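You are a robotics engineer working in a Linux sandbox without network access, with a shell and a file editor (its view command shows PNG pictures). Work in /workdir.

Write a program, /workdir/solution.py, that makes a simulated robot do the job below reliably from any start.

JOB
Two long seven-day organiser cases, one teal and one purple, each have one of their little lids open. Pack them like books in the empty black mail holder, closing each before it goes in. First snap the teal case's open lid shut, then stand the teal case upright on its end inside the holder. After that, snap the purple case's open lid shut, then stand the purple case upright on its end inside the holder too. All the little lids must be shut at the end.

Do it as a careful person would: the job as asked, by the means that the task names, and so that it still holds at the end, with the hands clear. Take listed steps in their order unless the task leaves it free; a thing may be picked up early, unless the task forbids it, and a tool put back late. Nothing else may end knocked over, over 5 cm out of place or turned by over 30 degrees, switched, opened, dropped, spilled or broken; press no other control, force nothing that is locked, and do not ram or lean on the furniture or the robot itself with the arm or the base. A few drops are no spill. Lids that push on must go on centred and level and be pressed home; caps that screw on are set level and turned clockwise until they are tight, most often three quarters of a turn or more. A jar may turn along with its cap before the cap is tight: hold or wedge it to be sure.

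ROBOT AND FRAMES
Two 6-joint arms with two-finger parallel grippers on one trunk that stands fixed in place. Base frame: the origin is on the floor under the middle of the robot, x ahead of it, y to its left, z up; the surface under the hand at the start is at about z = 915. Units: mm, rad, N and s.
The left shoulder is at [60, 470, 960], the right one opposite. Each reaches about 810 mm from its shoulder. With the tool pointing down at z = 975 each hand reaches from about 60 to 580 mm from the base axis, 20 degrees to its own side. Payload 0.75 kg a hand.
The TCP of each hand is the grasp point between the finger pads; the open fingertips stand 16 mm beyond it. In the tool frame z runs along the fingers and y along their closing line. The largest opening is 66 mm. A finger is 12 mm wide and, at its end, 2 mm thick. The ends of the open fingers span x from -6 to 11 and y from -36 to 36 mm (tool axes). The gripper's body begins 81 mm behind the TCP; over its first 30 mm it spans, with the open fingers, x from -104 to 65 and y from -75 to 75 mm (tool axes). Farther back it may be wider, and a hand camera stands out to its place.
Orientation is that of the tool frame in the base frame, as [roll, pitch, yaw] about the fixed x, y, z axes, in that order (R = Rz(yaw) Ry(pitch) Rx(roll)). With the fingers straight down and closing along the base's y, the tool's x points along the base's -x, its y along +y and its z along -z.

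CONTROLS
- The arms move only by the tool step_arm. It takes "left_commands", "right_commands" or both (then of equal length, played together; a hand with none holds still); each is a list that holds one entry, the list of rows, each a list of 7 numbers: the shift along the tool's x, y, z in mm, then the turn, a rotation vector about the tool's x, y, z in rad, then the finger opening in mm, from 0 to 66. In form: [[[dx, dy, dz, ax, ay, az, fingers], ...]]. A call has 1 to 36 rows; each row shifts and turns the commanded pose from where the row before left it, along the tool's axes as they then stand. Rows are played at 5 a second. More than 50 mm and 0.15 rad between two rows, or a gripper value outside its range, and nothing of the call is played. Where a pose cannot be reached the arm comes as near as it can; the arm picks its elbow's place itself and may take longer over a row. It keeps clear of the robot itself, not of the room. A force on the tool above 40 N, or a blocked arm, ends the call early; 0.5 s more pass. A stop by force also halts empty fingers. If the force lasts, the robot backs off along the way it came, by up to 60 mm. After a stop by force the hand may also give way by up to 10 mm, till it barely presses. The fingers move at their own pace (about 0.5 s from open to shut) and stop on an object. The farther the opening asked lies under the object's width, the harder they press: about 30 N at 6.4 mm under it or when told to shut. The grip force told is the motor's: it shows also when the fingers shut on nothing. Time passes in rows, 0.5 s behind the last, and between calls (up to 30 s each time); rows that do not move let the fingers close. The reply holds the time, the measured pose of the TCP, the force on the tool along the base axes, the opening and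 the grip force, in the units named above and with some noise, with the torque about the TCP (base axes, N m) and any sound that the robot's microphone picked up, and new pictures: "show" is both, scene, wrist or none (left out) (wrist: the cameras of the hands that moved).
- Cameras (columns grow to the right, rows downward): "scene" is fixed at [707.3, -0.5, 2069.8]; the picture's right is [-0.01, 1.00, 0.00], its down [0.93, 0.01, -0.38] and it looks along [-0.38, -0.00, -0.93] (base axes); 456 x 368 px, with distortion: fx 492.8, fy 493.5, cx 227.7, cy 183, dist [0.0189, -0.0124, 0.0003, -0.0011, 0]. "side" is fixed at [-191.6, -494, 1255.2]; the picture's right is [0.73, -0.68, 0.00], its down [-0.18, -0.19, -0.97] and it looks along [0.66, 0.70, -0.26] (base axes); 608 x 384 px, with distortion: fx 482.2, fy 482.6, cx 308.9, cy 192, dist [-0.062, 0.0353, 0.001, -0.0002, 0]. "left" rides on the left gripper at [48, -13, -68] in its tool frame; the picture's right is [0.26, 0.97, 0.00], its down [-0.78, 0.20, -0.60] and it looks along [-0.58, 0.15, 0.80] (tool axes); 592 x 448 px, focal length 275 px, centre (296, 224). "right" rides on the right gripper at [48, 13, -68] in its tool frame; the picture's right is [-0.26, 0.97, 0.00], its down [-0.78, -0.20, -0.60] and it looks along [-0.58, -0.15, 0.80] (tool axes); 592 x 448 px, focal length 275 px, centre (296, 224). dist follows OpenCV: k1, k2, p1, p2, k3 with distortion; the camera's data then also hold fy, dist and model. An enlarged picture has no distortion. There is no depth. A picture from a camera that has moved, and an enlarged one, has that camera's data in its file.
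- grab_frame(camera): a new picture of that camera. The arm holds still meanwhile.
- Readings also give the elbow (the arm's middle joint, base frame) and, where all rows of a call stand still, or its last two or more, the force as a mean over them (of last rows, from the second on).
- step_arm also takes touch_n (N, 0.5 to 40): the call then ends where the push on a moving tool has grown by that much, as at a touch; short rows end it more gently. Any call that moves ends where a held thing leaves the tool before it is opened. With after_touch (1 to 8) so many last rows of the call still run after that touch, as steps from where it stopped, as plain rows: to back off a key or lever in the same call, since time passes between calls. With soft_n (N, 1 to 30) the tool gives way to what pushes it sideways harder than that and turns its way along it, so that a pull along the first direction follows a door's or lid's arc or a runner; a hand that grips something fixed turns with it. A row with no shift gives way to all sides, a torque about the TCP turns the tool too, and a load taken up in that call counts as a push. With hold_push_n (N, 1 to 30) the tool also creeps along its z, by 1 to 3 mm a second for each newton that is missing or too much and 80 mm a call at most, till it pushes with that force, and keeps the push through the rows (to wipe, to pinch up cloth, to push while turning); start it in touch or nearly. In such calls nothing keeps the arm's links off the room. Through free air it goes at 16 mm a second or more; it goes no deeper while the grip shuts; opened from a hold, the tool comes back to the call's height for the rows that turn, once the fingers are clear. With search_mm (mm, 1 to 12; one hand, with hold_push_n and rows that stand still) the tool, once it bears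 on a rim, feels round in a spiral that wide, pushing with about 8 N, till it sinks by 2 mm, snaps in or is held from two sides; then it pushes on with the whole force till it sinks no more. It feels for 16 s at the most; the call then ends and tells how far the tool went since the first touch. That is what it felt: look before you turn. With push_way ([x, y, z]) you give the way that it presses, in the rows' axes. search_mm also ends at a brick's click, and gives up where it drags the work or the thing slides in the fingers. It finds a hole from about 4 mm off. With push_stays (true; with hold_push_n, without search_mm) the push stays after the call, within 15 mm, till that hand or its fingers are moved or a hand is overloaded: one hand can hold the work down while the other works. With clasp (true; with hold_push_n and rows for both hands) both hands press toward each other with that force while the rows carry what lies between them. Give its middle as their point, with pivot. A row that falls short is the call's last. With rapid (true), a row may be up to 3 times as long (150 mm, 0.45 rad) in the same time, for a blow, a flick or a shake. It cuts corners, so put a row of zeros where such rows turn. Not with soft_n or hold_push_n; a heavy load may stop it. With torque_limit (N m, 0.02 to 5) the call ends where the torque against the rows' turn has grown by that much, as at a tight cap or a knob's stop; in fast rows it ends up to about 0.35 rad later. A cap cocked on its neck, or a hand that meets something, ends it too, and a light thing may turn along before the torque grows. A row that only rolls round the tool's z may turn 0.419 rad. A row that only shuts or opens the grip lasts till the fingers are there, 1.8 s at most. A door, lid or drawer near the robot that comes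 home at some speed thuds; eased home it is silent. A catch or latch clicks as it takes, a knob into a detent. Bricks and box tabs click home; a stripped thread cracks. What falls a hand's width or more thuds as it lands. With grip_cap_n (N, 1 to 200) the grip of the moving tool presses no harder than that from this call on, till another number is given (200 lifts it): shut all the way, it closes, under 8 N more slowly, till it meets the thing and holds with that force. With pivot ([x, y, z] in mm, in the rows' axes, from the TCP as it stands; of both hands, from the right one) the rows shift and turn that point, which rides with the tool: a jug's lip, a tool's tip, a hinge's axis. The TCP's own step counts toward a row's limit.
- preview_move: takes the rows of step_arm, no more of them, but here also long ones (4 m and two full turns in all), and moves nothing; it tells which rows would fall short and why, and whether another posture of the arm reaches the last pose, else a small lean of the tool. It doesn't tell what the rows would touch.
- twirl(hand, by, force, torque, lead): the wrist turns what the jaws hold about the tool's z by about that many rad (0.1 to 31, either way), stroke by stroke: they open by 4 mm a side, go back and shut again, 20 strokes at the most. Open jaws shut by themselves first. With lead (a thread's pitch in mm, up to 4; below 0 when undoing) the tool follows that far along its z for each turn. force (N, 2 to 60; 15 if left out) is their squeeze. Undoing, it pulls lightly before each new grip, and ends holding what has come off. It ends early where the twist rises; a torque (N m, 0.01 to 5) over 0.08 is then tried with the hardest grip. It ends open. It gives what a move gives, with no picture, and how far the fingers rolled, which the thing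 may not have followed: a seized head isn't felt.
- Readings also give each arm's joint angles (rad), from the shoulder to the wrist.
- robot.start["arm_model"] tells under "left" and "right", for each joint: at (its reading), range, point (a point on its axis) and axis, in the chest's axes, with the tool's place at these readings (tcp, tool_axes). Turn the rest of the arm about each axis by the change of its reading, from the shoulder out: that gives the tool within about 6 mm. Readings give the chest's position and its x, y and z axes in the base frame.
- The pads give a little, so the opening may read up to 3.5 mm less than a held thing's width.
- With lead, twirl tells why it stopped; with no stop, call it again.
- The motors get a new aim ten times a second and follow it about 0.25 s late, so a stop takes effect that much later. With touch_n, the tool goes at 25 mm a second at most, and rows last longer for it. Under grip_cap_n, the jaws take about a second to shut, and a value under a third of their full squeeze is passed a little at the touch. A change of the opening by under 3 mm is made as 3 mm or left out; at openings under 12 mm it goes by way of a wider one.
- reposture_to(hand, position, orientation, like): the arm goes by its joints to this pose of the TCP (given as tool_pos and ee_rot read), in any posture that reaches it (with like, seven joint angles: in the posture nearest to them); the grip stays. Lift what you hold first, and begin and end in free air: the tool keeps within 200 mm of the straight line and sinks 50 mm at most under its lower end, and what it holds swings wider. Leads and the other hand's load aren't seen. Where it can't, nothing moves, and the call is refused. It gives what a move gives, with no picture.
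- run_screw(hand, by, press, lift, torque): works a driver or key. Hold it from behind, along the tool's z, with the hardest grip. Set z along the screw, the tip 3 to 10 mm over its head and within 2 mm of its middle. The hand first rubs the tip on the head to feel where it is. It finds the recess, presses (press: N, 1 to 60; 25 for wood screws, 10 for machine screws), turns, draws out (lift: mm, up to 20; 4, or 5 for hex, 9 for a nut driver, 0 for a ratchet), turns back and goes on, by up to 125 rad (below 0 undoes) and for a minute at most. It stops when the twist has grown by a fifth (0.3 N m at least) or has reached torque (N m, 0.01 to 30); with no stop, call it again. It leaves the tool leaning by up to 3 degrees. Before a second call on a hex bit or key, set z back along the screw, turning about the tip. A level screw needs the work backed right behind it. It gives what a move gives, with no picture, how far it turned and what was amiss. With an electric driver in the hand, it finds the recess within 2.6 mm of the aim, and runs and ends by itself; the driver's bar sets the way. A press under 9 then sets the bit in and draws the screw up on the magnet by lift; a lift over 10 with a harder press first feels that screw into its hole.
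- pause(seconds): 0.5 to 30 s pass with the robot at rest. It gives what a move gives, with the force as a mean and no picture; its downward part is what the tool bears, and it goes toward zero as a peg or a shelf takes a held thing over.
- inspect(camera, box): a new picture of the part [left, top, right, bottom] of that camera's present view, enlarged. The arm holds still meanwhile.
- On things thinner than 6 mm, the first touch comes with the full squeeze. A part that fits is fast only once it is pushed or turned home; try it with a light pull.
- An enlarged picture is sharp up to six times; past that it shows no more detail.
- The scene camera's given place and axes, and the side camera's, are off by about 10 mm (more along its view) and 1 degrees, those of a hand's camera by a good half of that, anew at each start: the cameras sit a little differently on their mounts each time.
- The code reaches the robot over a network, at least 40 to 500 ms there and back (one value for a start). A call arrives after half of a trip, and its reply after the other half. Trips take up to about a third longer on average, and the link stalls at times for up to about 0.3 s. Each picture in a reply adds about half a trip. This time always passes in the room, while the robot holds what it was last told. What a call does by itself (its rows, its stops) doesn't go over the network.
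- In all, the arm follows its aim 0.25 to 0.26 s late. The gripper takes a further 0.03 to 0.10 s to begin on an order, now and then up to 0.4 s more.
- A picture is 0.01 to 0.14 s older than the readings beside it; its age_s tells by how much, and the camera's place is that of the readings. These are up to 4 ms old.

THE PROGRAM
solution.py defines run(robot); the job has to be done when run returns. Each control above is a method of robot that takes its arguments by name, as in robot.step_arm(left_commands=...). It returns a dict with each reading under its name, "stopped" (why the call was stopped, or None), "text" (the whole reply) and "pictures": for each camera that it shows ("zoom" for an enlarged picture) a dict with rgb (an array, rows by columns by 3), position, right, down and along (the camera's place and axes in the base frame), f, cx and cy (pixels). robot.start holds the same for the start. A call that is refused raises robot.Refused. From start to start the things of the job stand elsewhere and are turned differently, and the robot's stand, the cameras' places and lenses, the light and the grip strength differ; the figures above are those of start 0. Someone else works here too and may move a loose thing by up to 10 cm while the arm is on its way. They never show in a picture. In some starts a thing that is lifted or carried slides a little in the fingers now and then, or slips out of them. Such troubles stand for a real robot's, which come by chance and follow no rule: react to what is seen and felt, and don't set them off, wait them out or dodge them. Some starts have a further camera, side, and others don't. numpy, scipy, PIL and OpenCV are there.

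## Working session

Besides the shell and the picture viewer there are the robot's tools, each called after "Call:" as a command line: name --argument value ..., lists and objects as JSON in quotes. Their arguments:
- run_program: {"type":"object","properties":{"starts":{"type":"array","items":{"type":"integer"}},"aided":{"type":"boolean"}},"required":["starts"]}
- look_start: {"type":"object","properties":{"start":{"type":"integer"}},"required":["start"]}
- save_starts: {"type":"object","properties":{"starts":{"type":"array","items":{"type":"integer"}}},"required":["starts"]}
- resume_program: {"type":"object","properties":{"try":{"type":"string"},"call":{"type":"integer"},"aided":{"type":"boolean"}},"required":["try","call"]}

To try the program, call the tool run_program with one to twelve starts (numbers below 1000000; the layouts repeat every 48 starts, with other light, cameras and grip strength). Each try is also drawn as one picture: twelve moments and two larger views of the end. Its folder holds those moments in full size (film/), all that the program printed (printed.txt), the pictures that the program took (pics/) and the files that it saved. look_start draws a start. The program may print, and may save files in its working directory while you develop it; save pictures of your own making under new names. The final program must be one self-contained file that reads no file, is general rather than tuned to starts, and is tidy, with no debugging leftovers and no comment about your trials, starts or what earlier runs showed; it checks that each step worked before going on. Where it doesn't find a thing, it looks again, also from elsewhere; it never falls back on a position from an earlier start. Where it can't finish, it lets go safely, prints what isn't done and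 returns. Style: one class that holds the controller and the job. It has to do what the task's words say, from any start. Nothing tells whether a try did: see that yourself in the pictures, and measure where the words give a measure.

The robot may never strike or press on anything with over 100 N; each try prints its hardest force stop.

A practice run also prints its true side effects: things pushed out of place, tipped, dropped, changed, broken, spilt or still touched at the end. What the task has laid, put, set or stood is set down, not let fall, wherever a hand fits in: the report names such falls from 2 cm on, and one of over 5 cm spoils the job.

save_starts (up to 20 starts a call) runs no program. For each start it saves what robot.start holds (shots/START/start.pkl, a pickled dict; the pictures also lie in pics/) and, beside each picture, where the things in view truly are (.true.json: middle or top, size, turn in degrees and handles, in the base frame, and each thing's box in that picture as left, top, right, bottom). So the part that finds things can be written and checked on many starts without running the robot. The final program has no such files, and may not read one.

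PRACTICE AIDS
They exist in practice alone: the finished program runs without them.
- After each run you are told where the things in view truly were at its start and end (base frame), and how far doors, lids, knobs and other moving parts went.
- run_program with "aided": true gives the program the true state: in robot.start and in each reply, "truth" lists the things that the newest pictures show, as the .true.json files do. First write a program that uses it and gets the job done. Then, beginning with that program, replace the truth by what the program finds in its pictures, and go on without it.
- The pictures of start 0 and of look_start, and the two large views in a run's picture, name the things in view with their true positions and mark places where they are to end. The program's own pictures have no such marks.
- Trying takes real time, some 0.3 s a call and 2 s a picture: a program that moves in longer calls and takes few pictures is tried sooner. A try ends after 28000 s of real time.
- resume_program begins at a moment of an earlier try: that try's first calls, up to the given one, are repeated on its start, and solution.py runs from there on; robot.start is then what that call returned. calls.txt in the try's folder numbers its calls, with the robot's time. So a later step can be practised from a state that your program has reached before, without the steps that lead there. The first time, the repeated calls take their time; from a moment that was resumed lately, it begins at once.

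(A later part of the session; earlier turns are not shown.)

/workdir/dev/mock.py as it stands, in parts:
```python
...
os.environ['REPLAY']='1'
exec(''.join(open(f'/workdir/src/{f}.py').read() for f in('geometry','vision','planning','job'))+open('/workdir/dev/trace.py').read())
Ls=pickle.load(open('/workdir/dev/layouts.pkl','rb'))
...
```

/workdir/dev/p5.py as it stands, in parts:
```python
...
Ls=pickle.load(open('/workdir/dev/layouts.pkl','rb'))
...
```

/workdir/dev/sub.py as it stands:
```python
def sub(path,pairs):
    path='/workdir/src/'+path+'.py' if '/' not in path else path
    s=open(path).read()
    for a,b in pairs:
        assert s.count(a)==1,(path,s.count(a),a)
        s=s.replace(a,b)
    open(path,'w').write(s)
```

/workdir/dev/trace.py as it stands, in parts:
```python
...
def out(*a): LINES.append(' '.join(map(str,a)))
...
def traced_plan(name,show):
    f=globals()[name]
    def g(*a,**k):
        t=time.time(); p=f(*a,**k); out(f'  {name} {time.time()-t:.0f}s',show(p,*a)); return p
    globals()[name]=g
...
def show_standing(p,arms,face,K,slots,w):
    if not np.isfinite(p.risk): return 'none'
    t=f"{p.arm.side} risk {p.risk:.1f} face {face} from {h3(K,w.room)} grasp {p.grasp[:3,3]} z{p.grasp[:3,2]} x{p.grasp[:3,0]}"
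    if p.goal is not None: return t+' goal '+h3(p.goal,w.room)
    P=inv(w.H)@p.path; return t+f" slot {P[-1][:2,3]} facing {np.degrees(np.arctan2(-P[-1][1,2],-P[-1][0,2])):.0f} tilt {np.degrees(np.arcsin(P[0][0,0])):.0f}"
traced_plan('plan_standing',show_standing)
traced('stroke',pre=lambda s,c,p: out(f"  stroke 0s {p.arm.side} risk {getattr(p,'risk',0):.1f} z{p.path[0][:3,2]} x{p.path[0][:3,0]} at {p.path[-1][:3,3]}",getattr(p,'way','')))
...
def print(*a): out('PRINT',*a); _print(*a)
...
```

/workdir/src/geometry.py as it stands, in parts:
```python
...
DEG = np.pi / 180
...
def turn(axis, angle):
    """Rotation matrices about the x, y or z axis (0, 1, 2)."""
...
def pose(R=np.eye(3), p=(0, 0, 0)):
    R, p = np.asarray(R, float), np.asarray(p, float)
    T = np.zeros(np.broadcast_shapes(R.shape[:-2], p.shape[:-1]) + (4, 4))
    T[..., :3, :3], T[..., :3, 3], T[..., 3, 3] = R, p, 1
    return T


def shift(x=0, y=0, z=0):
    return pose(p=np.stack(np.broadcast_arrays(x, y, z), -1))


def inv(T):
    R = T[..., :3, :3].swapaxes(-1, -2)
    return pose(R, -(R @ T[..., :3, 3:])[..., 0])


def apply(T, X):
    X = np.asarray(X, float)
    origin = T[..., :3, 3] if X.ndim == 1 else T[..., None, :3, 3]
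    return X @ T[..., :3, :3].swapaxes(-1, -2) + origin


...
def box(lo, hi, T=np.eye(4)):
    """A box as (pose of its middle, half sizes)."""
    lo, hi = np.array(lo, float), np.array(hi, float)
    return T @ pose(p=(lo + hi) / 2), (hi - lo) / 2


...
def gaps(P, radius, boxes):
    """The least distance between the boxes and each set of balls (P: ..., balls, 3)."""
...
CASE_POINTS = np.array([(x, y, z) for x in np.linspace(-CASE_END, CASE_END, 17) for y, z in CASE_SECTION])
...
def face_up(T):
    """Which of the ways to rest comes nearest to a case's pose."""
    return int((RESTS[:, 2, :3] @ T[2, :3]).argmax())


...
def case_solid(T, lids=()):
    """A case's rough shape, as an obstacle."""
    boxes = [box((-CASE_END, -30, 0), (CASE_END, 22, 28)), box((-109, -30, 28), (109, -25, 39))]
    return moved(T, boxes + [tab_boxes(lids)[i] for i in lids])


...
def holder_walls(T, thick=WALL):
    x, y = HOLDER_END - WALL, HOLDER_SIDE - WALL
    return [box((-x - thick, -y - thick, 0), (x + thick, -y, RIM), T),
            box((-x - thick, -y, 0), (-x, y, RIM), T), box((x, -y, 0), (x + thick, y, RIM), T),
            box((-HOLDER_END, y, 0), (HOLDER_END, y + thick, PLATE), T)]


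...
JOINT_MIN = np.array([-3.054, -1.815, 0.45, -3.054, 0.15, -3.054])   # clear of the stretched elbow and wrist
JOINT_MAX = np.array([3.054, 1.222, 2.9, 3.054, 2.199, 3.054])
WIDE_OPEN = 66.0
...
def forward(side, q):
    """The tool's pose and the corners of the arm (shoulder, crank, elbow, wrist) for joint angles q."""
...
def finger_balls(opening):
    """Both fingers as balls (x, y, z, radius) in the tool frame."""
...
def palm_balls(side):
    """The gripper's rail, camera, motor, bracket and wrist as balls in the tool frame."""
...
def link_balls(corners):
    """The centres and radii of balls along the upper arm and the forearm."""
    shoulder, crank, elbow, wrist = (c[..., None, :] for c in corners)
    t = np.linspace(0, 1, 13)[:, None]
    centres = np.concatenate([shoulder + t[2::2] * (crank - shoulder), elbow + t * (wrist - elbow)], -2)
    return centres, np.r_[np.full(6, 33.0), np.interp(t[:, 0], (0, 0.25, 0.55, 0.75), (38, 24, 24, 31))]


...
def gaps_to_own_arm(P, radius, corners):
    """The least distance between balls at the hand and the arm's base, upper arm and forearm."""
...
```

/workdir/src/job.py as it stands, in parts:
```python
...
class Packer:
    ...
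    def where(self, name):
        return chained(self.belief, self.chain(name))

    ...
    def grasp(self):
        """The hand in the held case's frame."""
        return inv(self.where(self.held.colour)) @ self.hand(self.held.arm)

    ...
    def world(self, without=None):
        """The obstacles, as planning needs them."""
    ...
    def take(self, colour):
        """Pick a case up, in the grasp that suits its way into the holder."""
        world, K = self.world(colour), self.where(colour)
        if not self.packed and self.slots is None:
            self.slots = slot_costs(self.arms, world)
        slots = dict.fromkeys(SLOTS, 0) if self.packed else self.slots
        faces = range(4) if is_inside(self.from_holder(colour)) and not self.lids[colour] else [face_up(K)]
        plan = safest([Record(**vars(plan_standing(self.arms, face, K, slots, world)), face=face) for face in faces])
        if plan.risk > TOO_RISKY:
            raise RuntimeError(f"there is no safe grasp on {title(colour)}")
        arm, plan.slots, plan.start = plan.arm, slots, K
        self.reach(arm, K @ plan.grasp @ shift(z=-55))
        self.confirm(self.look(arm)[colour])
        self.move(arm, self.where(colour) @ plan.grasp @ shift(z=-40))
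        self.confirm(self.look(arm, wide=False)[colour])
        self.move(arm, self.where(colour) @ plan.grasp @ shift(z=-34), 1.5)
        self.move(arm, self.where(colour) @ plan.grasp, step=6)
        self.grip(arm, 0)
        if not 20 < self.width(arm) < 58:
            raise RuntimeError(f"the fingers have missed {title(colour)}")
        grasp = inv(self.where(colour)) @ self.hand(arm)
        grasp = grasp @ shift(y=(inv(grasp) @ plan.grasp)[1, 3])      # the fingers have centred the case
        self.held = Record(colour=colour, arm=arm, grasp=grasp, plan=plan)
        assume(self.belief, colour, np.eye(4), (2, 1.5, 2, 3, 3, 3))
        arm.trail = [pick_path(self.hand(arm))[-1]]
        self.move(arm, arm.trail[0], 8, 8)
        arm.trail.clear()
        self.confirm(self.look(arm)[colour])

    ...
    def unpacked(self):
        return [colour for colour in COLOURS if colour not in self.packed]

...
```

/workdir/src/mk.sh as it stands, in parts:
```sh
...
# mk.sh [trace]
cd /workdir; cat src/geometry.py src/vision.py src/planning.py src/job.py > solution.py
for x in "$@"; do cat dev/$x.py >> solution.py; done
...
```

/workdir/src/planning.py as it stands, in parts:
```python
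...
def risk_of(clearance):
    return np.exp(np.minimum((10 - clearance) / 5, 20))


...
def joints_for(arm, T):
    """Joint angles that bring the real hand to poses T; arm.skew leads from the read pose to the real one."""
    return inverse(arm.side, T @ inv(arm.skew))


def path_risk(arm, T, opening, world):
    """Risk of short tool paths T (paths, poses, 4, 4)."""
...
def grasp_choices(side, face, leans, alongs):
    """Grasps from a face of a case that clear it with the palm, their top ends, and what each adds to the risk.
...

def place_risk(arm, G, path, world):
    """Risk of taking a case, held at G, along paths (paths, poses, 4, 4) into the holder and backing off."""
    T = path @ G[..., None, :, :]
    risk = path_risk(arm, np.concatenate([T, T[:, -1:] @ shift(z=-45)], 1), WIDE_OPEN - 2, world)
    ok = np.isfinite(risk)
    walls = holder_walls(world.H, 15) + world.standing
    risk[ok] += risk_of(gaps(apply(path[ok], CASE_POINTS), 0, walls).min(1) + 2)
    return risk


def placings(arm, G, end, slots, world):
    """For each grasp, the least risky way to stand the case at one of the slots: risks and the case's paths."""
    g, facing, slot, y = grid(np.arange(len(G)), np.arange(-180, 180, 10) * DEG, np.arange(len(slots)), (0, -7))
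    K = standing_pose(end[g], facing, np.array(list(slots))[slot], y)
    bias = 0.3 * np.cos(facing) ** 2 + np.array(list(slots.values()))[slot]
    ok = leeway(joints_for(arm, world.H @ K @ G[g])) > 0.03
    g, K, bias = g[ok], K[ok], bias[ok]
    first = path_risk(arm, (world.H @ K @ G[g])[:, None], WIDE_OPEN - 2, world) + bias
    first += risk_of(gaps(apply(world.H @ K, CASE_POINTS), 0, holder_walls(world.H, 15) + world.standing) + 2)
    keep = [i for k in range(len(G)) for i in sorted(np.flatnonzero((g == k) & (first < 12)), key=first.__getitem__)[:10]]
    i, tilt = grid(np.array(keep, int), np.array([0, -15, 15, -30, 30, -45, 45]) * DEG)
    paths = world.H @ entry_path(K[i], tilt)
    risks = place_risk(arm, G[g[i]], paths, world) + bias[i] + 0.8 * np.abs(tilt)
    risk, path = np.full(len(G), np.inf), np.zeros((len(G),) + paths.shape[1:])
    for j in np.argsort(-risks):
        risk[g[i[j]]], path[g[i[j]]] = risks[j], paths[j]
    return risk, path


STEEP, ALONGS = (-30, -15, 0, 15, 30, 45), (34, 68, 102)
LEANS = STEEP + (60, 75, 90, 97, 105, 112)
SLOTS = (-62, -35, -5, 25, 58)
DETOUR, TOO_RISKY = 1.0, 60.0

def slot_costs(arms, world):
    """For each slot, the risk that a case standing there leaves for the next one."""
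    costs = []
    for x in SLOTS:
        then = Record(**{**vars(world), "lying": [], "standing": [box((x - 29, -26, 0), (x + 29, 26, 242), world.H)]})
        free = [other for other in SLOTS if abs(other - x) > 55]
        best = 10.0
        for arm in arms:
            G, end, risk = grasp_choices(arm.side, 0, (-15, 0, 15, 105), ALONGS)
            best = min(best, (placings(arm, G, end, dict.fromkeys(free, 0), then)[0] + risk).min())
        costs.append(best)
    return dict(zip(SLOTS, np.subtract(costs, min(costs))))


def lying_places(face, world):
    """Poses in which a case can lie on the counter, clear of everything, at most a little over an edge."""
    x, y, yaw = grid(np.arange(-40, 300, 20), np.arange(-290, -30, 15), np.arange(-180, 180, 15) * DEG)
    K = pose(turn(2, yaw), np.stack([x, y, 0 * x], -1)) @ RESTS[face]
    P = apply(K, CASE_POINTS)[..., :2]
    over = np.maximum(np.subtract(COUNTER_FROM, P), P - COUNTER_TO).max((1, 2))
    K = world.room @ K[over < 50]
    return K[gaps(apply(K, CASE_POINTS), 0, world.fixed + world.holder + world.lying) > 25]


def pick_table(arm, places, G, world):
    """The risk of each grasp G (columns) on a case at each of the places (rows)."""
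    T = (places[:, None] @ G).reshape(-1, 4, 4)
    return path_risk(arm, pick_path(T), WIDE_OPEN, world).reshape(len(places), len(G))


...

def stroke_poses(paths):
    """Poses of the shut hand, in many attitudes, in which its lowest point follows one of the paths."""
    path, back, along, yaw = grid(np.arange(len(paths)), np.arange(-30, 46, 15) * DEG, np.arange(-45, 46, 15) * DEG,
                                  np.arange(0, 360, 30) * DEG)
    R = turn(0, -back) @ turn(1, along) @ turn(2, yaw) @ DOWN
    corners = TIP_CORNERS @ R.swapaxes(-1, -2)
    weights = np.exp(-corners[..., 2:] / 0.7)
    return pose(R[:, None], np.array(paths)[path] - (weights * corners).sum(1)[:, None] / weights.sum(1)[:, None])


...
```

```bash
cd /workdir; export OMP_NUM_THREADS=1 OPENBLAS_NUM_THREADS=1; python - <<'E'
import sys; sys.path.insert(0,'dev')
from sub import sub
sub('/workdir/dev/trace.py',[('''    t=f"{p.arm.side} risk {p.risk:.1f} face''','''    t=f"{p.arm.side} risk {p.risk:.1f} pick {pick_table(p.arm,K[None],p.grasp[None],w)[0,0]:.1f} face''')])
E
(timeout 500 python -W ignore dev/mock.py v 1 27 11 | cut -c1-200 | grep -v '^let_go\|^survey\|^take' > /tmp/a.txt &  timeout 500 python -W ignore dev/mock.py v 28 45 12| cut -c1-200 | grep -v '^let_go\|^survey\|^take'> /tmp/b.txt; wait); cat /tmp/a.txt /tmp/b.txt; ls /tmp/way*
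```

```text
drag teal #6 t=18
  stroke 0s right risk 0.0 z[-0.5 -0.4 -0.8] x[ 0.9 -0.2 -0.4] at [69.2  5.9 53.6] [-52.5 -60.4   0. ]
shut_lid teal #23 t=52
  stroke 0s right risk 0.7 z[-0.5 -0.2 -0.8] x[-0.8  0.6  0.3] at [ 5.8 -9.2 52. ] 
  plan_standing 3s right risk 15.4 pick 2.9 face 0 from (-28,-118,164) grasp [99.4 -4.  26. ] z[-0.5  0.  -0.9] x[ 0.9  0.  -0.5] slot [-55.   18.9] facing 60 tilt -15
stand  #46 t=99
shut_lid purple #67 t=137
  stroke 0s right risk 1.4 z[ 0.7 -0.4 -0.6] x[-0.4  0.6 -0.7] at [59.6 -9.6 53.2] 
  plan_standing 3s right risk 11.7 pick 0.4 face 0 from (-15,-245,22) grasp [-70.9  -4.   23.4] z[ 0.3  0.  -1. ] x[1.  0.  0.3] slot [-46.4  10.7] facing 50 tilt 0
stand  #92 t=184
1 2 t=225 cpu 31 travel 14 0.0rD 0.7r 15.4r 1.4r 11.7r {'holder': (5, 44), 'case-holder': (-1, 98)} 
drag teal #5 t=14
  stroke 0s right risk 0.0 z[ 0.  -0.5 -0.9] x[ 0.9  0.4 -0.2] at [61.5  1.4 53.8] [ 70.6 -37.6   0. ]
shut_lid teal #22 t=48
  stroke 0s right risk 0.8 z[-0.5 -0.2 -0.8] x[-0.9  0.1  0.5] at [  6.4 -10.5  52. ] 
drag teal #36 t=77
  stroke 0s right risk 0.0 z[-0.5 -0.2 -0.8] x[-0.9  0.1  0.5] at [40.4  4.7 52. ] [29.3  6.2  0. ]
PRINT setback: the teal case has not followed the fingers
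  plan_standing 6s right risk 9.0 pick 8.5 face 0 from (207,-135,172) grasp [65.1 -4.  24.9] z[-0.3  0.  -1. ] x[ 1.   0.  -0.3] slot [54.  19.5] facing 90 tilt 0
stand  #65 t=129
shut_lid purple #85 t=165
  stroke 0s right risk 2.0 z[ 0.3  0.2 -0.9] x[-0.5 -0.8 -0.3] at [ 68.3 -14.7  55. ] 
  plan_standing 4s right risk 0.7 pick 0.4 face 0 from (122,-226,-148) grasp [31. -4. 24.] z[ 0.  0. -1.] x[1. 0. 0.] slot [-39.   19.5] facing 90 tilt 0
stand  #109 t=212
27 2 t=251 cpu 41 travel 6 0.0rD 0.8r 0.0rD 9.0r 2.0r 0.7r {'holder': (2, 63)} ['the teal case has not followed the fingers']
shut_lid teal #10 t=22
  stroke 0s left risk 0.2 z[-0.3  0.  -1. ] x[-1.   0.   0.3] at [  1.9 -15.   53.1] 
  plan_standing 5s left risk 6.2 pick 0.2 face 0 from (151,-109,-6) grasp [71. -4. 24.] z[ 0.  0. -1.] x[-1.  0.  0.] goal (-40,-155,-0)
lay_down  #34 t=66
  plan_standing 3s right risk 2.3 pick 0.1 face 0 from (-40,-155,0) grasp [-99.  -4.  24.] z[ 0.  0. -1.] x[-1.  0.  0.] slot [-24.6  13.2] facing 70 tilt 15
stand  #54 t=105
shut_lid purple #71 t=139
  stroke 0s left risk 2.4 z[ 0.  -0.5 -0.9] x[-0.5  0.8 -0.4] at [71.  -9.5 54.9] 
  plan_standing 7s right risk 8.4 pick 0.2 face 0 from (3,-250,-5) grasp [-70.6  -4.   23. ] z[ 0.5  0.  -0.9] x[0.9 0.  0.5] slot [-44.5   2. ] facing 40 tilt 15
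stand  #99 t=194
11 2 t=227 cpu 34 travel 12 0.2l 6.2lM 2.3r 2.4l 8.4r {'case-holder': (3, 110)} 
shut_lid teal #8 t=18
  stroke 0s left risk 0.5 z[ 0.  0. -1.] x[-1.  0.  0.] at [  3. -15.  53.] 
  plan_standing 4s right risk 7.1 pick 0.5 face 0 from (74,-151,178) grasp [99.4 -4.  26. ] z[-0.5  0.  -0.9] x[ 0.9  0.  -0.5] slot [-53.   17.5] facing 50 tilt -15
stand  #36 t=73
shut_lid purple #52 t=112
  stroke 0s right risk 0.6 z[-0.5  0.  -0.9] x[-0.8  0.5  0.4] at [ 74.  -15.   52.3] 
  plan_standing 6s right risk 9.0 pick 0.3 face 0 from (25,-250,-180) grasp [65.1 -4.  24.9] z[-0.3  0.  -1. ] x[ 1.   0.  -0.3] slot [-53.   17.5] facing 50 tilt 0
stand  #75 t=157
PRINT setback: there is no clear way for the right arm
stand  #75 t=157
28 2 t=195 cpu 33 travel 16 0.5l 7.1r 0.6r 9.0r {'case-holder': (5, 40), 'holder': (3, 87)} ['there is no clear way for the right arm']
shut_lid teal #9 t=21
  stroke 0s left risk 1.1 z[ 0.  0. -1.] x[1. 0. 0.] at [ -3. -15.  53.] 
  plan_standing 5s right risk 3.6 pick 0.5 face 0 from (21,-165,179) grasp [99.1 -4.  24.9] z[-0.3  0.  -1. ] x[ 1.   0.  -0.3] slot [-57.2  19.7] facing 70 tilt -15
stand  #37 t=74
shut_lid purple #55 t=110
  stroke 0s right risk 0.6 z[-0.5  0.  -0.9] x[-0.8  0.5  0.4] at [ 74.  -15.   52.3] 
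  plan_standing 7s right risk 10.0 pick 0.2 face 0 from (25,-250,-180) grasp [99.4 -4.  26. ] z[-0.5  0.  -0.9] x[ 0.9  0.  -0.5] goal (-40,-275,-180)
lay_down  #78 t=156
  plan_standing 7s right risk 8.6 pick 0.2 face 0 from (-40,-275,-180) grasp [65. -4. 24.] z[ 0.  0. -1.] x[1. 0. 0.] slot [-57.2  19.7] facing 70 tilt 0
stand  #95 t=186
PRINT setback: there is no clear way for the right arm
stand  #95 t=186
PRINT setback: there is no clear way for the right arm
lay_down  #95 t=186
PRINT not done: the purple case doesn't stand in the holder
45 1 t=205 cpu 47 travel 21 1.1l 3.6r 0.6r 10.0rM 8.6r {} ["not done: the purple case doesn't stand in the holder", 'there is no clear way for the right arm']
shut_lid teal #7 t=18
  stroke 0s left risk 1.9 z[-0.7 -0.2 -0.7] x[-0.4 -0.7  0.6] at [ 10.2 -11.   50.1] 
  plan_standing 4s left risk 7.2 pick 0.7 face 0 from (88,-114,-10) grasp [105.  -4.  24.] z[ 0.  0. -1.] x[-1.  0.  0.] goal (-40,-140,-0)
lay_down  #34 t=65
  plan_standing 3s right risk 2.3 pick 0.1 face 0 from (-40,-140,-0) grasp [-105.   -4.   24.] z[ 0.  0. -1.] x[1. 0. 0.] slot [-24.6  13.2] facing 70 tilt 15
stand  #54 t=104
shut_lid purple #71 t=138
  stroke 0s left risk 0.8 z[ 0.  -0.3 -1. ] x[-0.9 -0.5  0.1] at [ 67.3 -10.5  53. ] 
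  plan_standing 7s right risk 9.2 pick 0.9 face 0 from (52,-228,7) grasp [-104.6   -4.    23. ] z[ 0.5  0.  -0.9] x[0.9 0.  0.5] slot [-44.5   2. ] facing 40 tilt 15
stand  #100 t=194
12 2 t=227 cpu 33 travel 12 1.9l 7.2lM 2.3r 0.8l 9.2r {'case-holder': (3, 111)} 
/tmp/way_10_10.pkl
/tmp/way_10_158.pkl
/tmp/way_10_67.pkl
/tmp/way_10_96.pkl
/tmp/way_11_41.pkl
/tmp/way_11_67.pkl
/tmp/way_11_71.pkl
/tmp/way_12_41.pkl
/tmp/way_14_42.pkl
/tmp/way_14_69.pkl
/tmp/way_15_41.pkl
/tmp/way_17_120.pkl
/tmp/way_18_85.pkl
/tmp/way_19_24.pkl
/tmp/way_1_46.pkl
/tmp/way_1_6.pkl
/tmp/way_1_67.pkl
/tmp/way_1_92.pkl
/tmp/way_20_75.pkl
/tmp/way_21_37.pkl
/tmp/way_21_81.pkl
/tmp/way_22_46.pkl
/tmp/way_22_77.pkl
/tmp/way_23_59.pkl
/tmp/way_23_71.pkl
/tmp/way_24_101.pkl
/tmp/way_24_115.pkl
/tmp/way_24_156.pkl
/tmp/way_24_55.pkl
/tmp/way_24_71.pkl
/tmp/way_25_49.pkl
/tmp/way_25_91.pkl
/tmp/way_26_120.pkl
/tmp/way_26_32.pkl
/tmp/way_26_55.pkl
/tmp/way_27_109.pkl
/tmp/way_28_75.pkl
/tmp/way_28_8.pkl
/tmp/way_29_27.pkl
/tmp/way_2_46.pkl
/tmp/way_31_27.pkl
/tmp/way_31_45.pkl
/tmp/way_31_75.pkl
/tmp/way_31_89.pkl
/tmp/way_32_31.pkl
/tmp/way_32_86.pkl
/tmp/way_33_135.pkl
/tmp/way_35_28.pkl
/tmp/way_35_43.pkl
/tmp/way_35_72.pkl
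/tmp/way_35_87.pkl
/tmp/way_36_87.pkl
/tmp/way_38_58.pkl
/tmp/way_38_90.pkl
/tmp/way_39_34.pkl
/tmp/way_39_9.pkl
/tmp/way_39_90.pkl
/tmp/way_40_8.pkl
/tmp/way_41_92.pkl
/tmp/way_43_83.pkl
/tmp/way_45_9.pkl
/tmp/way_45_95.pkl
/tmp/way_47_26.pkl
/tmp/way_47_67.pkl
/tmp/way_47_80.pkl
/tmp/way_6_44.pkl
/tmp/way_7_97.pkl
/tmp/way_8_48.pkl
/tmp/way_8_60.pkl
/tmp/way_9_107.pkl
```

```bash
cd /workdir; export OMP_NUM_THREADS=1 OPENBLAS_NUM_THREADS=1; python - <<'E'
import sys; sys.path.insert(0,'dev')
from sub import sub
sub('/workdir/dev/trace.py',[('''    P=inv(w.H)@p.path; return t+f" slot {P[-1][:2,3]} facing {np.degrees(np.arctan2(-P[-1][1,2],-P[-1][0,2])):.0f} tilt {np.degrees(np.arcsin(P[0][0,0])):.0f}"''',
'''    P=inv(w.H)@p.path; return t+f" slot {P[-1][:2,3]} facing {np.degrees(np.arctan2(-P[-1][1,2],-P[-1][0,2])):.0f} tilt {np.degrees(np.arcsin(P[0][0,0])):.0f}"+'\\n      '+breakdown(p.arm,p.grasp,p.path,w)
def breakdown(arm,G,path,w):
    T=path@G; T=np.concatenate([T,T[-1:]@shift(z=-45)]); q=joints_for(arm,T); m=np.minimum(q-JOINT_MIN,JOINT_MAX-q); i,j=np.unravel_index(m.argmin(),m.shape)
    c=forward(arm.side,q)[1]; L,r=link_balls(c); f,p=finger_balls(64),palm_balls(arm.side); F,P=apply(T,f[:,:3]),apply(T,p[:,:3]); t=f"q{j+1}={q[i,j]:.2f}@{i} m{m[i,j]:.2f}"
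    for n,g in dict(fH=gaps(F,f[:,3],w.holder),pH=gaps(P,p[:,3],w.holder),lH=gaps(L,r,w.holder),fS=gaps(F,f[:,3],w.standing),pS=gaps(P,p[:,3],w.standing),lS=gaps(L,r,w.standing),own=gaps_to_own_arm(P[:,:-3],p[:-3,3],c),lF=gaps(L,r,w.fixed+[w.counter]+arm.avoid),pF=gaps(P,p[:,3],w.fixed+[w.counter]+arm.avoid),cW=gaps(apply(path,CASE_POINTS),0,holder_walls(w.H,15)),cS=gaps(apply(path,CASE_POINTS),0,w.standing)).items():
        if g.min()<18: t+=f" {n}={g.min():.0f}@{g.argmin()}"
    return t''')])
E
(timeout 570 python -W ignore dev/mock.py v 1 2 11 16 8 19| cut -c1-200 | grep -A1 'slot' | grep -v '^--' > /tmp/a.txt &  timeout 570 python -W ignore dev/mock.py v 28 45 12 40 5 17| cut -c1-200 | grep -A1 'slot' | grep -v '^--' > /tmp/b.txt; wait); cat /tmp/a.txt /tmp/b.txt | sed 's/plan_standing [0-9]*s//; s/face 0 //'
```

```text
   right risk 15.4 pick 2.9 from (-28,-118,164) grasp [99.4 -4.  26. ] z[-0.5  0.  -0.9] x[ 0.9  0.  -0.5] slot [-55.   18.9] facing 60 tilt -15
      q3=0.62@5 m0.17 fH=8@5 cW=7@4
   right risk 11.7 pick 0.4 from (-15,-245,22) grasp [-70.9  -4.   23.4] z[ 0.3  0.  -1. ] x[1.  0.  0.3] slot [-46.4  10.7] facing 50 tilt 0
      q3=0.71@0 m0.26 fH=6@4 fS=3@4 cW=3@2 cS=-2@0
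   left risk 3.6 pick 1.4 from (220,-50,75) grasp [102.8  -4.   28.8] z[-1.   0.   0.3] x[-0.3  0.  -1. ] slot [54.  12.5] facing 90 tilt -15
      q5=2.06@0 m0.14 fH=12@6 cW=10@4
   right risk 6.7 pick 1.1 from (25,-250,-180) grasp [104.9  -4.   23.4] z[-0.3  0.  -1. ] x[-1.   0.   0.3] slot [-53.   17.5] facing 50 tilt -15
      q3=0.66@5 m0.21 fH=4@5 cW=5@4
   right risk 2.3 pick 0.1 from (-40,-155,0) grasp [-99.  -4.  24.] z[ 0.  0. -1.] x[-1.  0.  0.] slot [-24.6  13.2] facing 70 tilt 15
      q3=0.78@5 m0.33 fH=16@5 cW=16@4
   right risk 8.4 pick 0.2 from (3,-250,-5) grasp [-70.6  -4.   23. ] z[ 0.5  0.  -0.9] x[0.9 0.  0.5] slot [-44.5   2. ] facing 40 tilt 15
      q5=0.54@2 m0.39 fH=9@4 fS=9@5 cW=3@5 cS=-1@4
   left risk 5.0 pick 2.7 from (240,-50,-105) grasp [-102.8   -4.    28.8] z[1.  0.  0.3] x[ 0.3  0.  -1. ] slot [62.  12.5] facing 90 tilt 0
      q5=2.08@0 m0.12 fH=12@6 cW=10@2
   left risk 5.0 pick 2.7 from (240,-50,-105) grasp [-102.8   -4.    28.8] z[1.  0.  0.3] x[ 0.3  0.  -1. ] slot [-31.   12.5] facing 90 tilt 0
      q5=2.07@0 m0.12 fH=12@6 fS=14@6 cW=11@2
   right risk 3.1 pick 0.0 from (-40,-110,0) grasp [-99.1  -4.   24.9] z[ 0.3  0.  -1. ] x[-1.   0.  -0.3] slot [-21.8  12.1] facing 60 tilt 15
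      q3=0.76@5 m0.31 fH=10@5 cW=14@2
   left risk 6.7 pick 0.2 from (220,-50,-105) grasp [-102.8   -4.    23. ] z[ 1.   0.  -0.3] x[0.3 0.  1. ] slot [ 54.  -26.5] facing -90 tilt -0
      q5=2.06@0 m0.13 fH=2@6 fS=11@6 cW=10@2
   right risk 3.1 pick 0.0 from (-40,-110,-0) grasp [-99.1  -4.   24.9] z[ 0.3  0.  -1. ] x[-1.   0.  -0.3] slot [-21.8  12.1] facing 60 tilt 15
      q3=0.76@5 m0.31 fH=10@5 cW=14@2
   left risk 6.3 pick 4.0 from (160,-35,60) grasp [102.8  -4.   28.8] z[-1.   0.   0.3] x[-0.3  0.  -1. ] slot [54.  12.5] facing 90 tilt 0
      q5=2.07@0 m0.13 fH=12@6 fS=11@6 cW=10@2
   right risk 7.1 pick 0.5 from (74,-151,178) grasp [99.4 -4.  26. ] z[-0.5  0.  -0.9] x[ 0.9  0.  -0.5] slot [-53.   17.5] facing 50 tilt -15
      q3=0.72@5 m0.27 fH=5@5 cW=5@4
   right risk 9.0 pick 0.3 from (25,-250,-180) grasp [65.1 -4.  24.9] z[-0.3  0.  -1. ] x[ 1.   0.  -0.3] slot [-53.   17.5] facing 50 tilt 0
      q3=0.63@0 m0.18 fH=4@4 fS=6@4 cW=5@0 cS=0@0
   right risk 3.6 pick 0.5 from (21,-165,179) grasp [99.1 -4.  24.9] z[-0.3  0.  -1. ] x[ 1.   0.  -0.3] slot [-57.2  19.7] facing 70 tilt -15
      q3=0.74@0 m0.29 fH=12@5 cW=10@5
   right risk 8.6 pick 0.2 from (-40,-275,-180) grasp [65. -4. 24.] z[ 0.  0. -1.] x[1. 0. 0.] slot [-57.2  19.7] facing 70 tilt 0
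      q3=0.56@0 m0.11 fH=13@4 fS=6@4 cW=10@2 cS=-0@0
   right risk 2.3 pick 0.1 from (-40,-140,-0) grasp [-105.   -4.   24.] z[ 0.  0. -1.] x[1. 0. 0.] slot [-24.6  13.2] facing 70 tilt 15
      q3=0.76@5 m0.31 fH=16@5 cW=16@4
   right risk 9.2 pick 0.9 from (52,-228,7) grasp [-104.6   -4.    23. ] z[ 0.5  0.  -0.9] x[0.9 0.  0.5] slot [-44.5   2. ] facing 40 tilt 15
      q3=0.77@5 m0.32 fH=9@5 fS=9@5 cW=3@5 cS=-1@4
   left risk 5.8 pick 3.5 from (220,-50,75) grasp [102.8  -4.   28.8] z[-1.   0.   0.3] x[-0.3  0.  -1. ] slot [54.  12.5] facing 90 tilt 0
      q5=2.08@0 m0.12 fH=12@6 cW=10@2
   left risk 5.0 pick 2.7 from (240,-50,-105) grasp [-102.8   -4.    28.8] z[1.  0.  0.3] x[ 0.3  0.  -1. ] slot [-31.   12.5] facing 90 tilt 0
      q5=2.07@0 m0.12 fH=12@6 fS=14@6 cW=11@2
   right risk 5.1 pick 0.3 from (-3,-147,-163) grasp [99.1 -4.  24.9] z[-0.3  0.  -1. ] x[ 1.   0.  -0.3] slot [-55.   18.9] facing 60 tilt -15
      q3=0.71@5 m0.26 fH=8@5 cW=7@4
   left risk 3.5 pick 0.9 from (220,-50,-105) grasp [-102.8   -4.    28.8] z[1.  0.  0.3] x[ 0.3  0.  -1. ] slot [62.  12.5] facing 90 tilt 15
      q5=2.08@0 m0.12 fH=12@6 cW=10@4
   left risk 2.8 pick 0.7 from (260,-50,90) grasp [102.8  -4.   28.8] z[-1.   0.   0.3] x[-0.3  0.  -1. ] slot [54.  12.5] facing 90 tilt -15
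      q5=2.01@0 m0.19 fH=12@6 cW=10@4
   left risk 2.5 pick 0.4 from (280,-50,-90) grasp [-102.8   -4.    28.8] z[1.  0.  0.3] x[ 0.3  0.  -1. ] slot [-31.   12.5] facing 90 tilt 0
      q5=2.07@0 m0.13 fH=12@6 fS=14@6 cW=10@2
```

```bash
cd /workdir; export OMP_NUM_THREADS=1 OPENBLAS_NUM_THREADS=1; python - <<'E'
import sys; sys.path.insert(0,'dev')
from sub import sub
s=open('src/planning.py').read()
a=s.index('def slot_costs'); b=s.index('def lying_places')
s=s[:a]+s[b:]
s=s.replace('''def stroke_poses(paths):''','''def slot_costs(arms, K, world):
    """For each slot, the risk that a case standing there leaves for the next one, which lies at K."""
    costs = []
    for x in SLOTS:
        then = Record(**{**vars(world), "lying": [], "standing": [box((x - 29, -26, 0), (x + 29, 26, 242), world.H)]})
        free = {other: 0 for other in SLOTS if abs(other - x) > 55}
        costs.append(min(plan_standing(arms, face_up(K), K, free, then).risk, TOO_RISKY / 2))
    return dict(zip(SLOTS, np.subtract(costs, min(costs))))


def stroke_poses(paths):''')
open('src/planning.py','w').write(s)
sub('planning',[('''def place_risk(arm, G, path, world):''','''def fit_risk(path, world):
    """Risk that a case on paths (paths, poses, 4, 4) meets the holder's walls or topples a case standing in it."""
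    P = apply(path, CASE_POINTS)
    return risk_of(gaps(P, 0, holder_walls(world.H, 15)).min(1) + 2) + risk_of(gaps(P, 0, world.standing).min(1)) ** 1.5


def place_risk(arm, G, path, world):'''),
('''    walls = holder_walls(world.H, 15) + world.standing
    risk[ok] += risk_of(gaps(apply(path[ok], CASE_POINTS), 0, walls).min(1) + 2)
''','''    risk[ok] += fit_risk(path[ok], world)
'''),
('''    first = path_risk(arm, (world.H @ K @ G[g])[:, None], WIDE_OPEN - 2, world) + bias
    first += risk_of(gaps(apply(world.H @ K, CASE_POINTS), 0, holder_walls(world.H, 15) + world.standing) + 2)
''','''    last = (world.H @ K)[:, None]
    first = path_risk(arm, last @ G[g][:, None], WIDE_OPEN - 2, world) + fit_risk(last, world) + bias
''')])
sub('job',[('''        if not self.packed and self.slots is None:
            self.slots = slot_costs(self.arms, world)
        slots = dict.fromkeys(SLOTS, 0) if self.packed else self.slots
''','''        later = [other for other in self.unpacked() if other != colour]
        if later and self.slots is None:
            self.slots = slot_costs(self.arms, self.where(later[0]), world)
        slots = self.slots if later else dict.fromkeys(SLOTS, 0)
''')])
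sub('/workdir/dev/trace.py',[('''traced_plan('plan_standing',show_standing)''','''_ps=plan_standing; traced_plan('plan_standing',show_standing); _sc=slot_costs
def slot_costs(*a):
    global plan_standing
    keep,plan_standing,t=plan_standing,_ps,time.time()
    try: c=_sc(*a)
    finally: plan_standing=keep
    out(f'  slots {time.time()-t:.0f}s',np.array(list(c.values()))); return c''')])
E
(timeout 570 python -W ignore dev/mock.py v 1 11 28 8 | cut -c1-200 | grep -v '^let_go\|^survey\|^take\|stroke\|^shut\|^stand\|^lay' > /tmp/a.txt &  timeout 570 python -W ignore dev/mock.py v 45 12 2 19| cut -c1-200 | grep -v '^let_go\|^survey\|^take\|stroke\|^shut\|^stand\|^lay' > /tmp/b.txt; wait); cat /tmp/a.txt /tmp/b.txt | sed 's/plan_standing [0-9]*s//; s/face 0 //; s/ x\[[^]]*\]//'
```

```text
drag teal #6 t=18
  slots 6s [28.2 28.2 28.2  1.3  0. ]
   right risk 43.1 pick 33.3 from (-28,-118,164) grasp [99.1 -4.  24.9] z[-0.3  0.  -1. ] slot [35.7 15.6] facing 40 tilt -15
      q3=0.61@5 m0.16 fH=1@5 cW=5@0
   right risk 2.3 pick 0.2 from (-15,-245,22) grasp [-31.4  -4.   26. ] z[ 0.5  0.  -0.9] slot [-21.8   5.1] facing 60 tilt 15
      q3=0.72@5 m0.27 fH=18@4 cW=7@4 cS=15@5
1 2 t=219 cpu 30 travel 11 0.0rD 0.7r 43.1r 1.4r 2.3r {'holder': (-5, 45), 'case-holder': (5, 60)} 
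  slots 13s [ 8.3  8.3 21.5  1.3  0. ]
   left risk 7.8 pick 0.3 from (151,-109,-6) grasp [99.1 -4.  24.9] z[-0.3  0.  -1. ] goal (60,-110,15)
   right risk 5.9 pick 0.3 from (60,-110,15) grasp [-99.4  -4.   26. ] z[ 0.5  0.  -0.9] goal (-40,-155,-0)
   right risk 4.3 pick 0.1 from (-40,-155,-0) grasp [-99.  -4.  24.] z[ 0.  0. -1.] slot [40.6  3.7] facing 50 tilt 15
      q3=0.65@5 m0.20 fH=13@5 cW=5@5
   right risk 2.4 pick 0.3 from (3,-250,-5) grasp [-105.   -4.   24.] z[ 0.  0. -1.] slot [-54.7   8.1] facing 80 tilt 15
      q3=0.71@0 m0.26 fS=17@6 cW=6@5
11 2 t=274 cpu 56 travel 12 0.2l 7.8lM 5.9rM 4.3r 3.3l 2.4r {'case-holder': (5, 82)} 
  slots 10s [ 8.   8.  10.7  0.   0. ]
   left risk 9.4 pick 2.8 from (74,-151,178) grasp [71. -4. 24.] z[ 0.  0. -1.] goal (120,-95,15)
   right risk 4.9 pick 0.5 from (120,-95,15) grasp [-99.9  -4.   27.1] z[ 0.7  0.  -0.7] goal (-40,-155,-0)
   right risk 3.0 pick 0.0 from (-40,-155,-0) grasp [-99.  -4.  24.] z[ 0.  0. -1.] slot [40.6  3.7] facing 50 tilt 15
      q3=0.65@5 m0.20 fH=13@5 cW=5@5
   right risk 2.1 pick 0.2 from (25,-250,-180) grasp [99.1 -4.  24.9] z[-0.3  0.  -1. ] slot [-57.2  19.7] facing 70 tilt -15
      q3=0.74@0 m0.29 fH=12@5 fS=15@6 cW=10@5
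28 2 t=262 cpu 43 travel 14 0.5l 9.4lM 4.9rM 3.0r 0.6r 2.1r {'case-holder': (5, 83)} 
  slots 12s [ 8.1  8.1 10.4  0.   0. ]
   left risk 10.4 pick 0.2 from (16,-109,177) grasp [-99.9  -4.   27.1] z[ 0.7  0.  -0.7] goal (260,-80,-90)
   left risk 9.4 pick 0.2 from (260,-80,-90) grasp [-3. -4. 24.] z[ 0.  0. -1.] goal (220,-65,90)
   left risk 7.7 pick 0.2 from (220,-65,90) grasp [70.1 -4.  22.9] z[-0.7  0.  -0.7] goal (160,-35,60)
   left risk 6.2 pick 4.0 from (160,-35,60) grasp [102.8  -4.   28.8] z[-1.   0.   0.3] slot [54.  12.5] facing 90 tilt 0
      q5=2.07@0 m0.13 fH=12@6 cW=10@2
   right risk 2.0 pick 0.3 from (-9,-241,157) grasp [70.9 -4.  23.4] z[-0.3  0.  -1. ] slot [-57.2  19.7] facing 70 tilt -15
      q3=0.85@0 m0.40 fH=12@5 cW=10@5
8 2 t=317 cpu 56 travel 14 1.3r 10.4lM 9.4lM 7.7lM 6.2l 0.1r 2.0r {} 
  slots 14s [ 8.   8.  10.7  0.   0. ]
   left risk 10.1 pick 2.8 from (21,-165,179) grasp [-3. -4. 24.] z[ 0.  0. -1.] goal (-40,-140,15)
   right risk 3.0 pick 0.1 from (-40,-140,15) grasp [-99.  -4.  24.] z[ 0.  0. -1.] slot [40.6  3.7] facing 50 tilt 15
      q3=0.65@5 m0.20 fH=13@5 cW=5@5
   right risk 2.1 pick 0.2 from (25,-250,-180) grasp [99.1 -4.  24.9] z[-0.3  0.  -1. ] slot [-57.2  19.7] facing 70 tilt -15
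      q3=0.74@0 m0.29 fH=12@5 fS=15@6 cW=10@5
45 2 t=222 cpu 39 travel 10 1.1l 10.1lM 3.0r 0.6r 2.1r {'case-holder': (5, 60)} 
  slots 15s [ 7.4  7.4 20.7  1.2  0. ]
   left risk 8.1 pick 0.7 from (88,-114,-10) grasp [70.9 -4.  23.4] z[-0.3  0.  -1. ] goal (100,-95,15)
   right risk 6.0 pick 0.4 from (100,-95,15) grasp [-99.9  -4.   27.1] z[ 0.7  0.  -0.7] goal (-40,-140,-0)
   right risk 4.2 pick 0.1 from (-40,-140,-0) grasp [-99.  -4.  24.] z[ 0.  0. -1.] slot [40.6  3.7] facing 50 tilt 15
      q3=0.65@5 m0.20 fH=13@5 cW=5@5
   right risk 3.2 pick 0.3 from (52,-228,7) grasp [-99.1  -4.   24.9] z[ 0.3  0.  -1. ] slot [-51.6   6.2] facing 70 tilt 15
      q3=0.79@0 m0.34 fS=17@6 cW=4@5
12 2 t=268 cpu 45 travel 8 1.9l 8.1lM 6.0rM 4.2r 0.8l 3.2r {'case-holder': (4, 131)} 
drag teal #8 t=19
  slots 15s [ 0.4  0.4 13.5  0.   0. ]
   right risk 7.3 pick 0.3 from (53,-151,-179) grasp [99.9 -4.  27.1] z[-0.7  0.  -0.7] goal (-40,-140,165)
   left risk 5.6 pick 0.1 from (-40,-140,165) grasp [104.1  -4.   22.9] z[-0.7  0.  -0.7] goal (220,-50,75)
   left risk 3.6 pick 1.4 from (220,-50,75) grasp [102.8  -4.   28.8] z[-1.   0.   0.3] slot [21.  12.5] facing 90 tilt 0
      q5=2.07@0 m0.13 fH=12@6 cW=10@2
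   right risk 6.7 pick 1.1 from (25,-250,-180) grasp [104.9  -4.   23.4] z[-0.3  0.  -1. ] slot [-53.   17.5] facing 50 tilt -15
      q3=0.66@5 m0.21 fH=4@5 cW=5@4
2 2 t=311 cpu 66 travel 12 0.0lD 0.5l 7.3rM 5.6lM 3.6l 0.6r 6.7r {'case-holder': (5, 139), 'holder': (3, 148)} 
  slots 15s [ 8.   8.  21.2  1.5  0. ]
   left risk 7.8 pick 0.2 from (52,-112,6) grasp [65.9 -4.  27.1] z[-0.7  0.  -0.7] goal (160,-35,60)
   left risk 6.2 pick 4.0 from (160,-35,60) grasp [102.8  -4.   28.8] z[-1.   0.   0.3] slot [54.  12.5] facing 90 tilt 0
      q5=2.07@0 m0.13 fH=12@6 cW=10@2
drag purple #75 t=143
   right risk 1.3 pick 0.3 from (-13,-198,-19) grasp [-65.1  -4.   24.9] z[ 0.3  0.  -1. ] slot [-24.6  13.2] facing 70 tilt 15
      q3=0.65@5 m0.20 fH=16@4 cW=16@4
19 2 t=269 cpu 68 travel 12 2.2l 7.8lM 6.2l 0.0rD 1.0l 1.3r {} 
```

```bash
cd /workdir; export OMP_NUM_THREADS=1 OPENBLAS_NUM_THREADS=1; cat > dev/d2.py <<'E'
import sys,time
exec(open('/workdir/dev/p5.py').read().split("if __name__")[0])
np.set_printoptions(suppress=True,precision=1,linewidth=200)
O=Ls[1]['O']; w=world(O,case_solid(O['purple'],{5:70*DEG})); H=O['holder']
K=H@pose(turn(2,164*DEG),(-28,-118,0))
def h3(K): K=inv(H)@K; return f"({K[0,3]:.0f},{K[1,3]:.0f},{np.degrees(np.arctan2(K[1,0],K[0,0])):.0f})"
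places=lying_places(0,w); print(len(places),sorted(set(h3(p) for p in places if (inv(H)@p)[0,3]<0)))
for arm in arms:
  for x in SLOTS:
    G,end,risk=grasp_choices(arm.side,0,LEANS,ALONGS); pl,paths=placings(arm,G,end,{x:0},w); r=risk+pl
    for j in np.argsort(r)[:3]:
        if r[j]<30:
            t=pick_table(arm,places,G[j][None],w)[:,0]; print(arm.side,x,round(r[j],1),G[j][:3,3],G[j][:3,2],G[j][:3,0],round(t.min(),1),h3(places[t.argmin()]))
E
timeout 300 python -W ignore dev/d2.py
```

```text
469 ['(-20,-110,-0)', '(-20,-110,-180)', '(-20,-125,-0)', '(-20,-125,-165)', '(-20,-125,-180)', '(-20,-125,15)', '(-20,-140,-165)', '(-20,-140,15)', '(-20,-155,-150)', '(-20,-95,-0)', '(-40,-110,-0)', '(-40,-110,-180)', '(-40,-125,-0)', '(-40,-125,-180)', '(-40,-125,15)', '(-40,-140,15)', '(-40,-155,-150)', '(-40,-95,-0)']
right -62 1.3 [31. -4. 24.] [ 0.  0. -1.] [1. 0. 0.] inf (-40,-155,-150)
right -62 1.3 [37. -4. 24.] [ 0.  0. -1.] [-1.  0.  0.] inf (-40,-155,-150)
right -62 1.4 [65.1 -4.  23.4] [ 0.3  0.  -1. ] [1.  0.  0.3] inf (-40,-155,-150)
right -35 0.8 [-65.  -4.  24.] [ 0.  0. -1.] [-1.  0.  0.] inf (-40,-155,-150)
right -35 0.8 [-31.  -4.  24.] [ 0.  0. -1.] [-1.  0.  0.] inf (-40,-155,-150)
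right -35 0.8 [-71.  -4.  24.] [ 0.  0. -1.] [1. 0. 0.] inf (-40,-155,-150)
right -5 1.5 [-65.  -4.  24.] [ 0.  0. -1.] [-1.  0.  0.] inf (-40,-155,-150)
right -5 1.6 [-71.  -4.  24.] [ 0.  0. -1.] [1. 0. 0.] inf (-40,-155,-150)
right -5 1.6 [-31.1  -4.   24.9] [ 0.3  0.  -1. ] [-1.   0.  -0.3] 0.4 (-40,-140,15)
right 25 2.7 [-65.  -4.  24.] [ 0.  0. -1.] [-1.  0.  0.] inf (-40,-155,-150)
right 25 2.8 [-71.  -4.  24.] [ 0.  0. -1.] [1. 0. 0.] inf (-40,-155,-150)
right 25 2.9 [-104.9   -4.    24.9] [-0.3  0.  -1. ] [ 1.   0.  -0.3] inf (-40,-155,-150)
right 58 4.2 [-104.9   -4.    24.9] [-0.3  0.  -1. ] [ 1.   0.  -0.3] inf (-40,-155,-150)
right 58 4.2 [-31.  -4.  24.] [ 0.  0. -1.] [-1.  0.  0.] inf (-40,-155,-150)
right 58 4.4 [-71.  -4.  24.] [ 0.  0. -1.] [1. 0. 0.] inf (-40,-155,-150)
```

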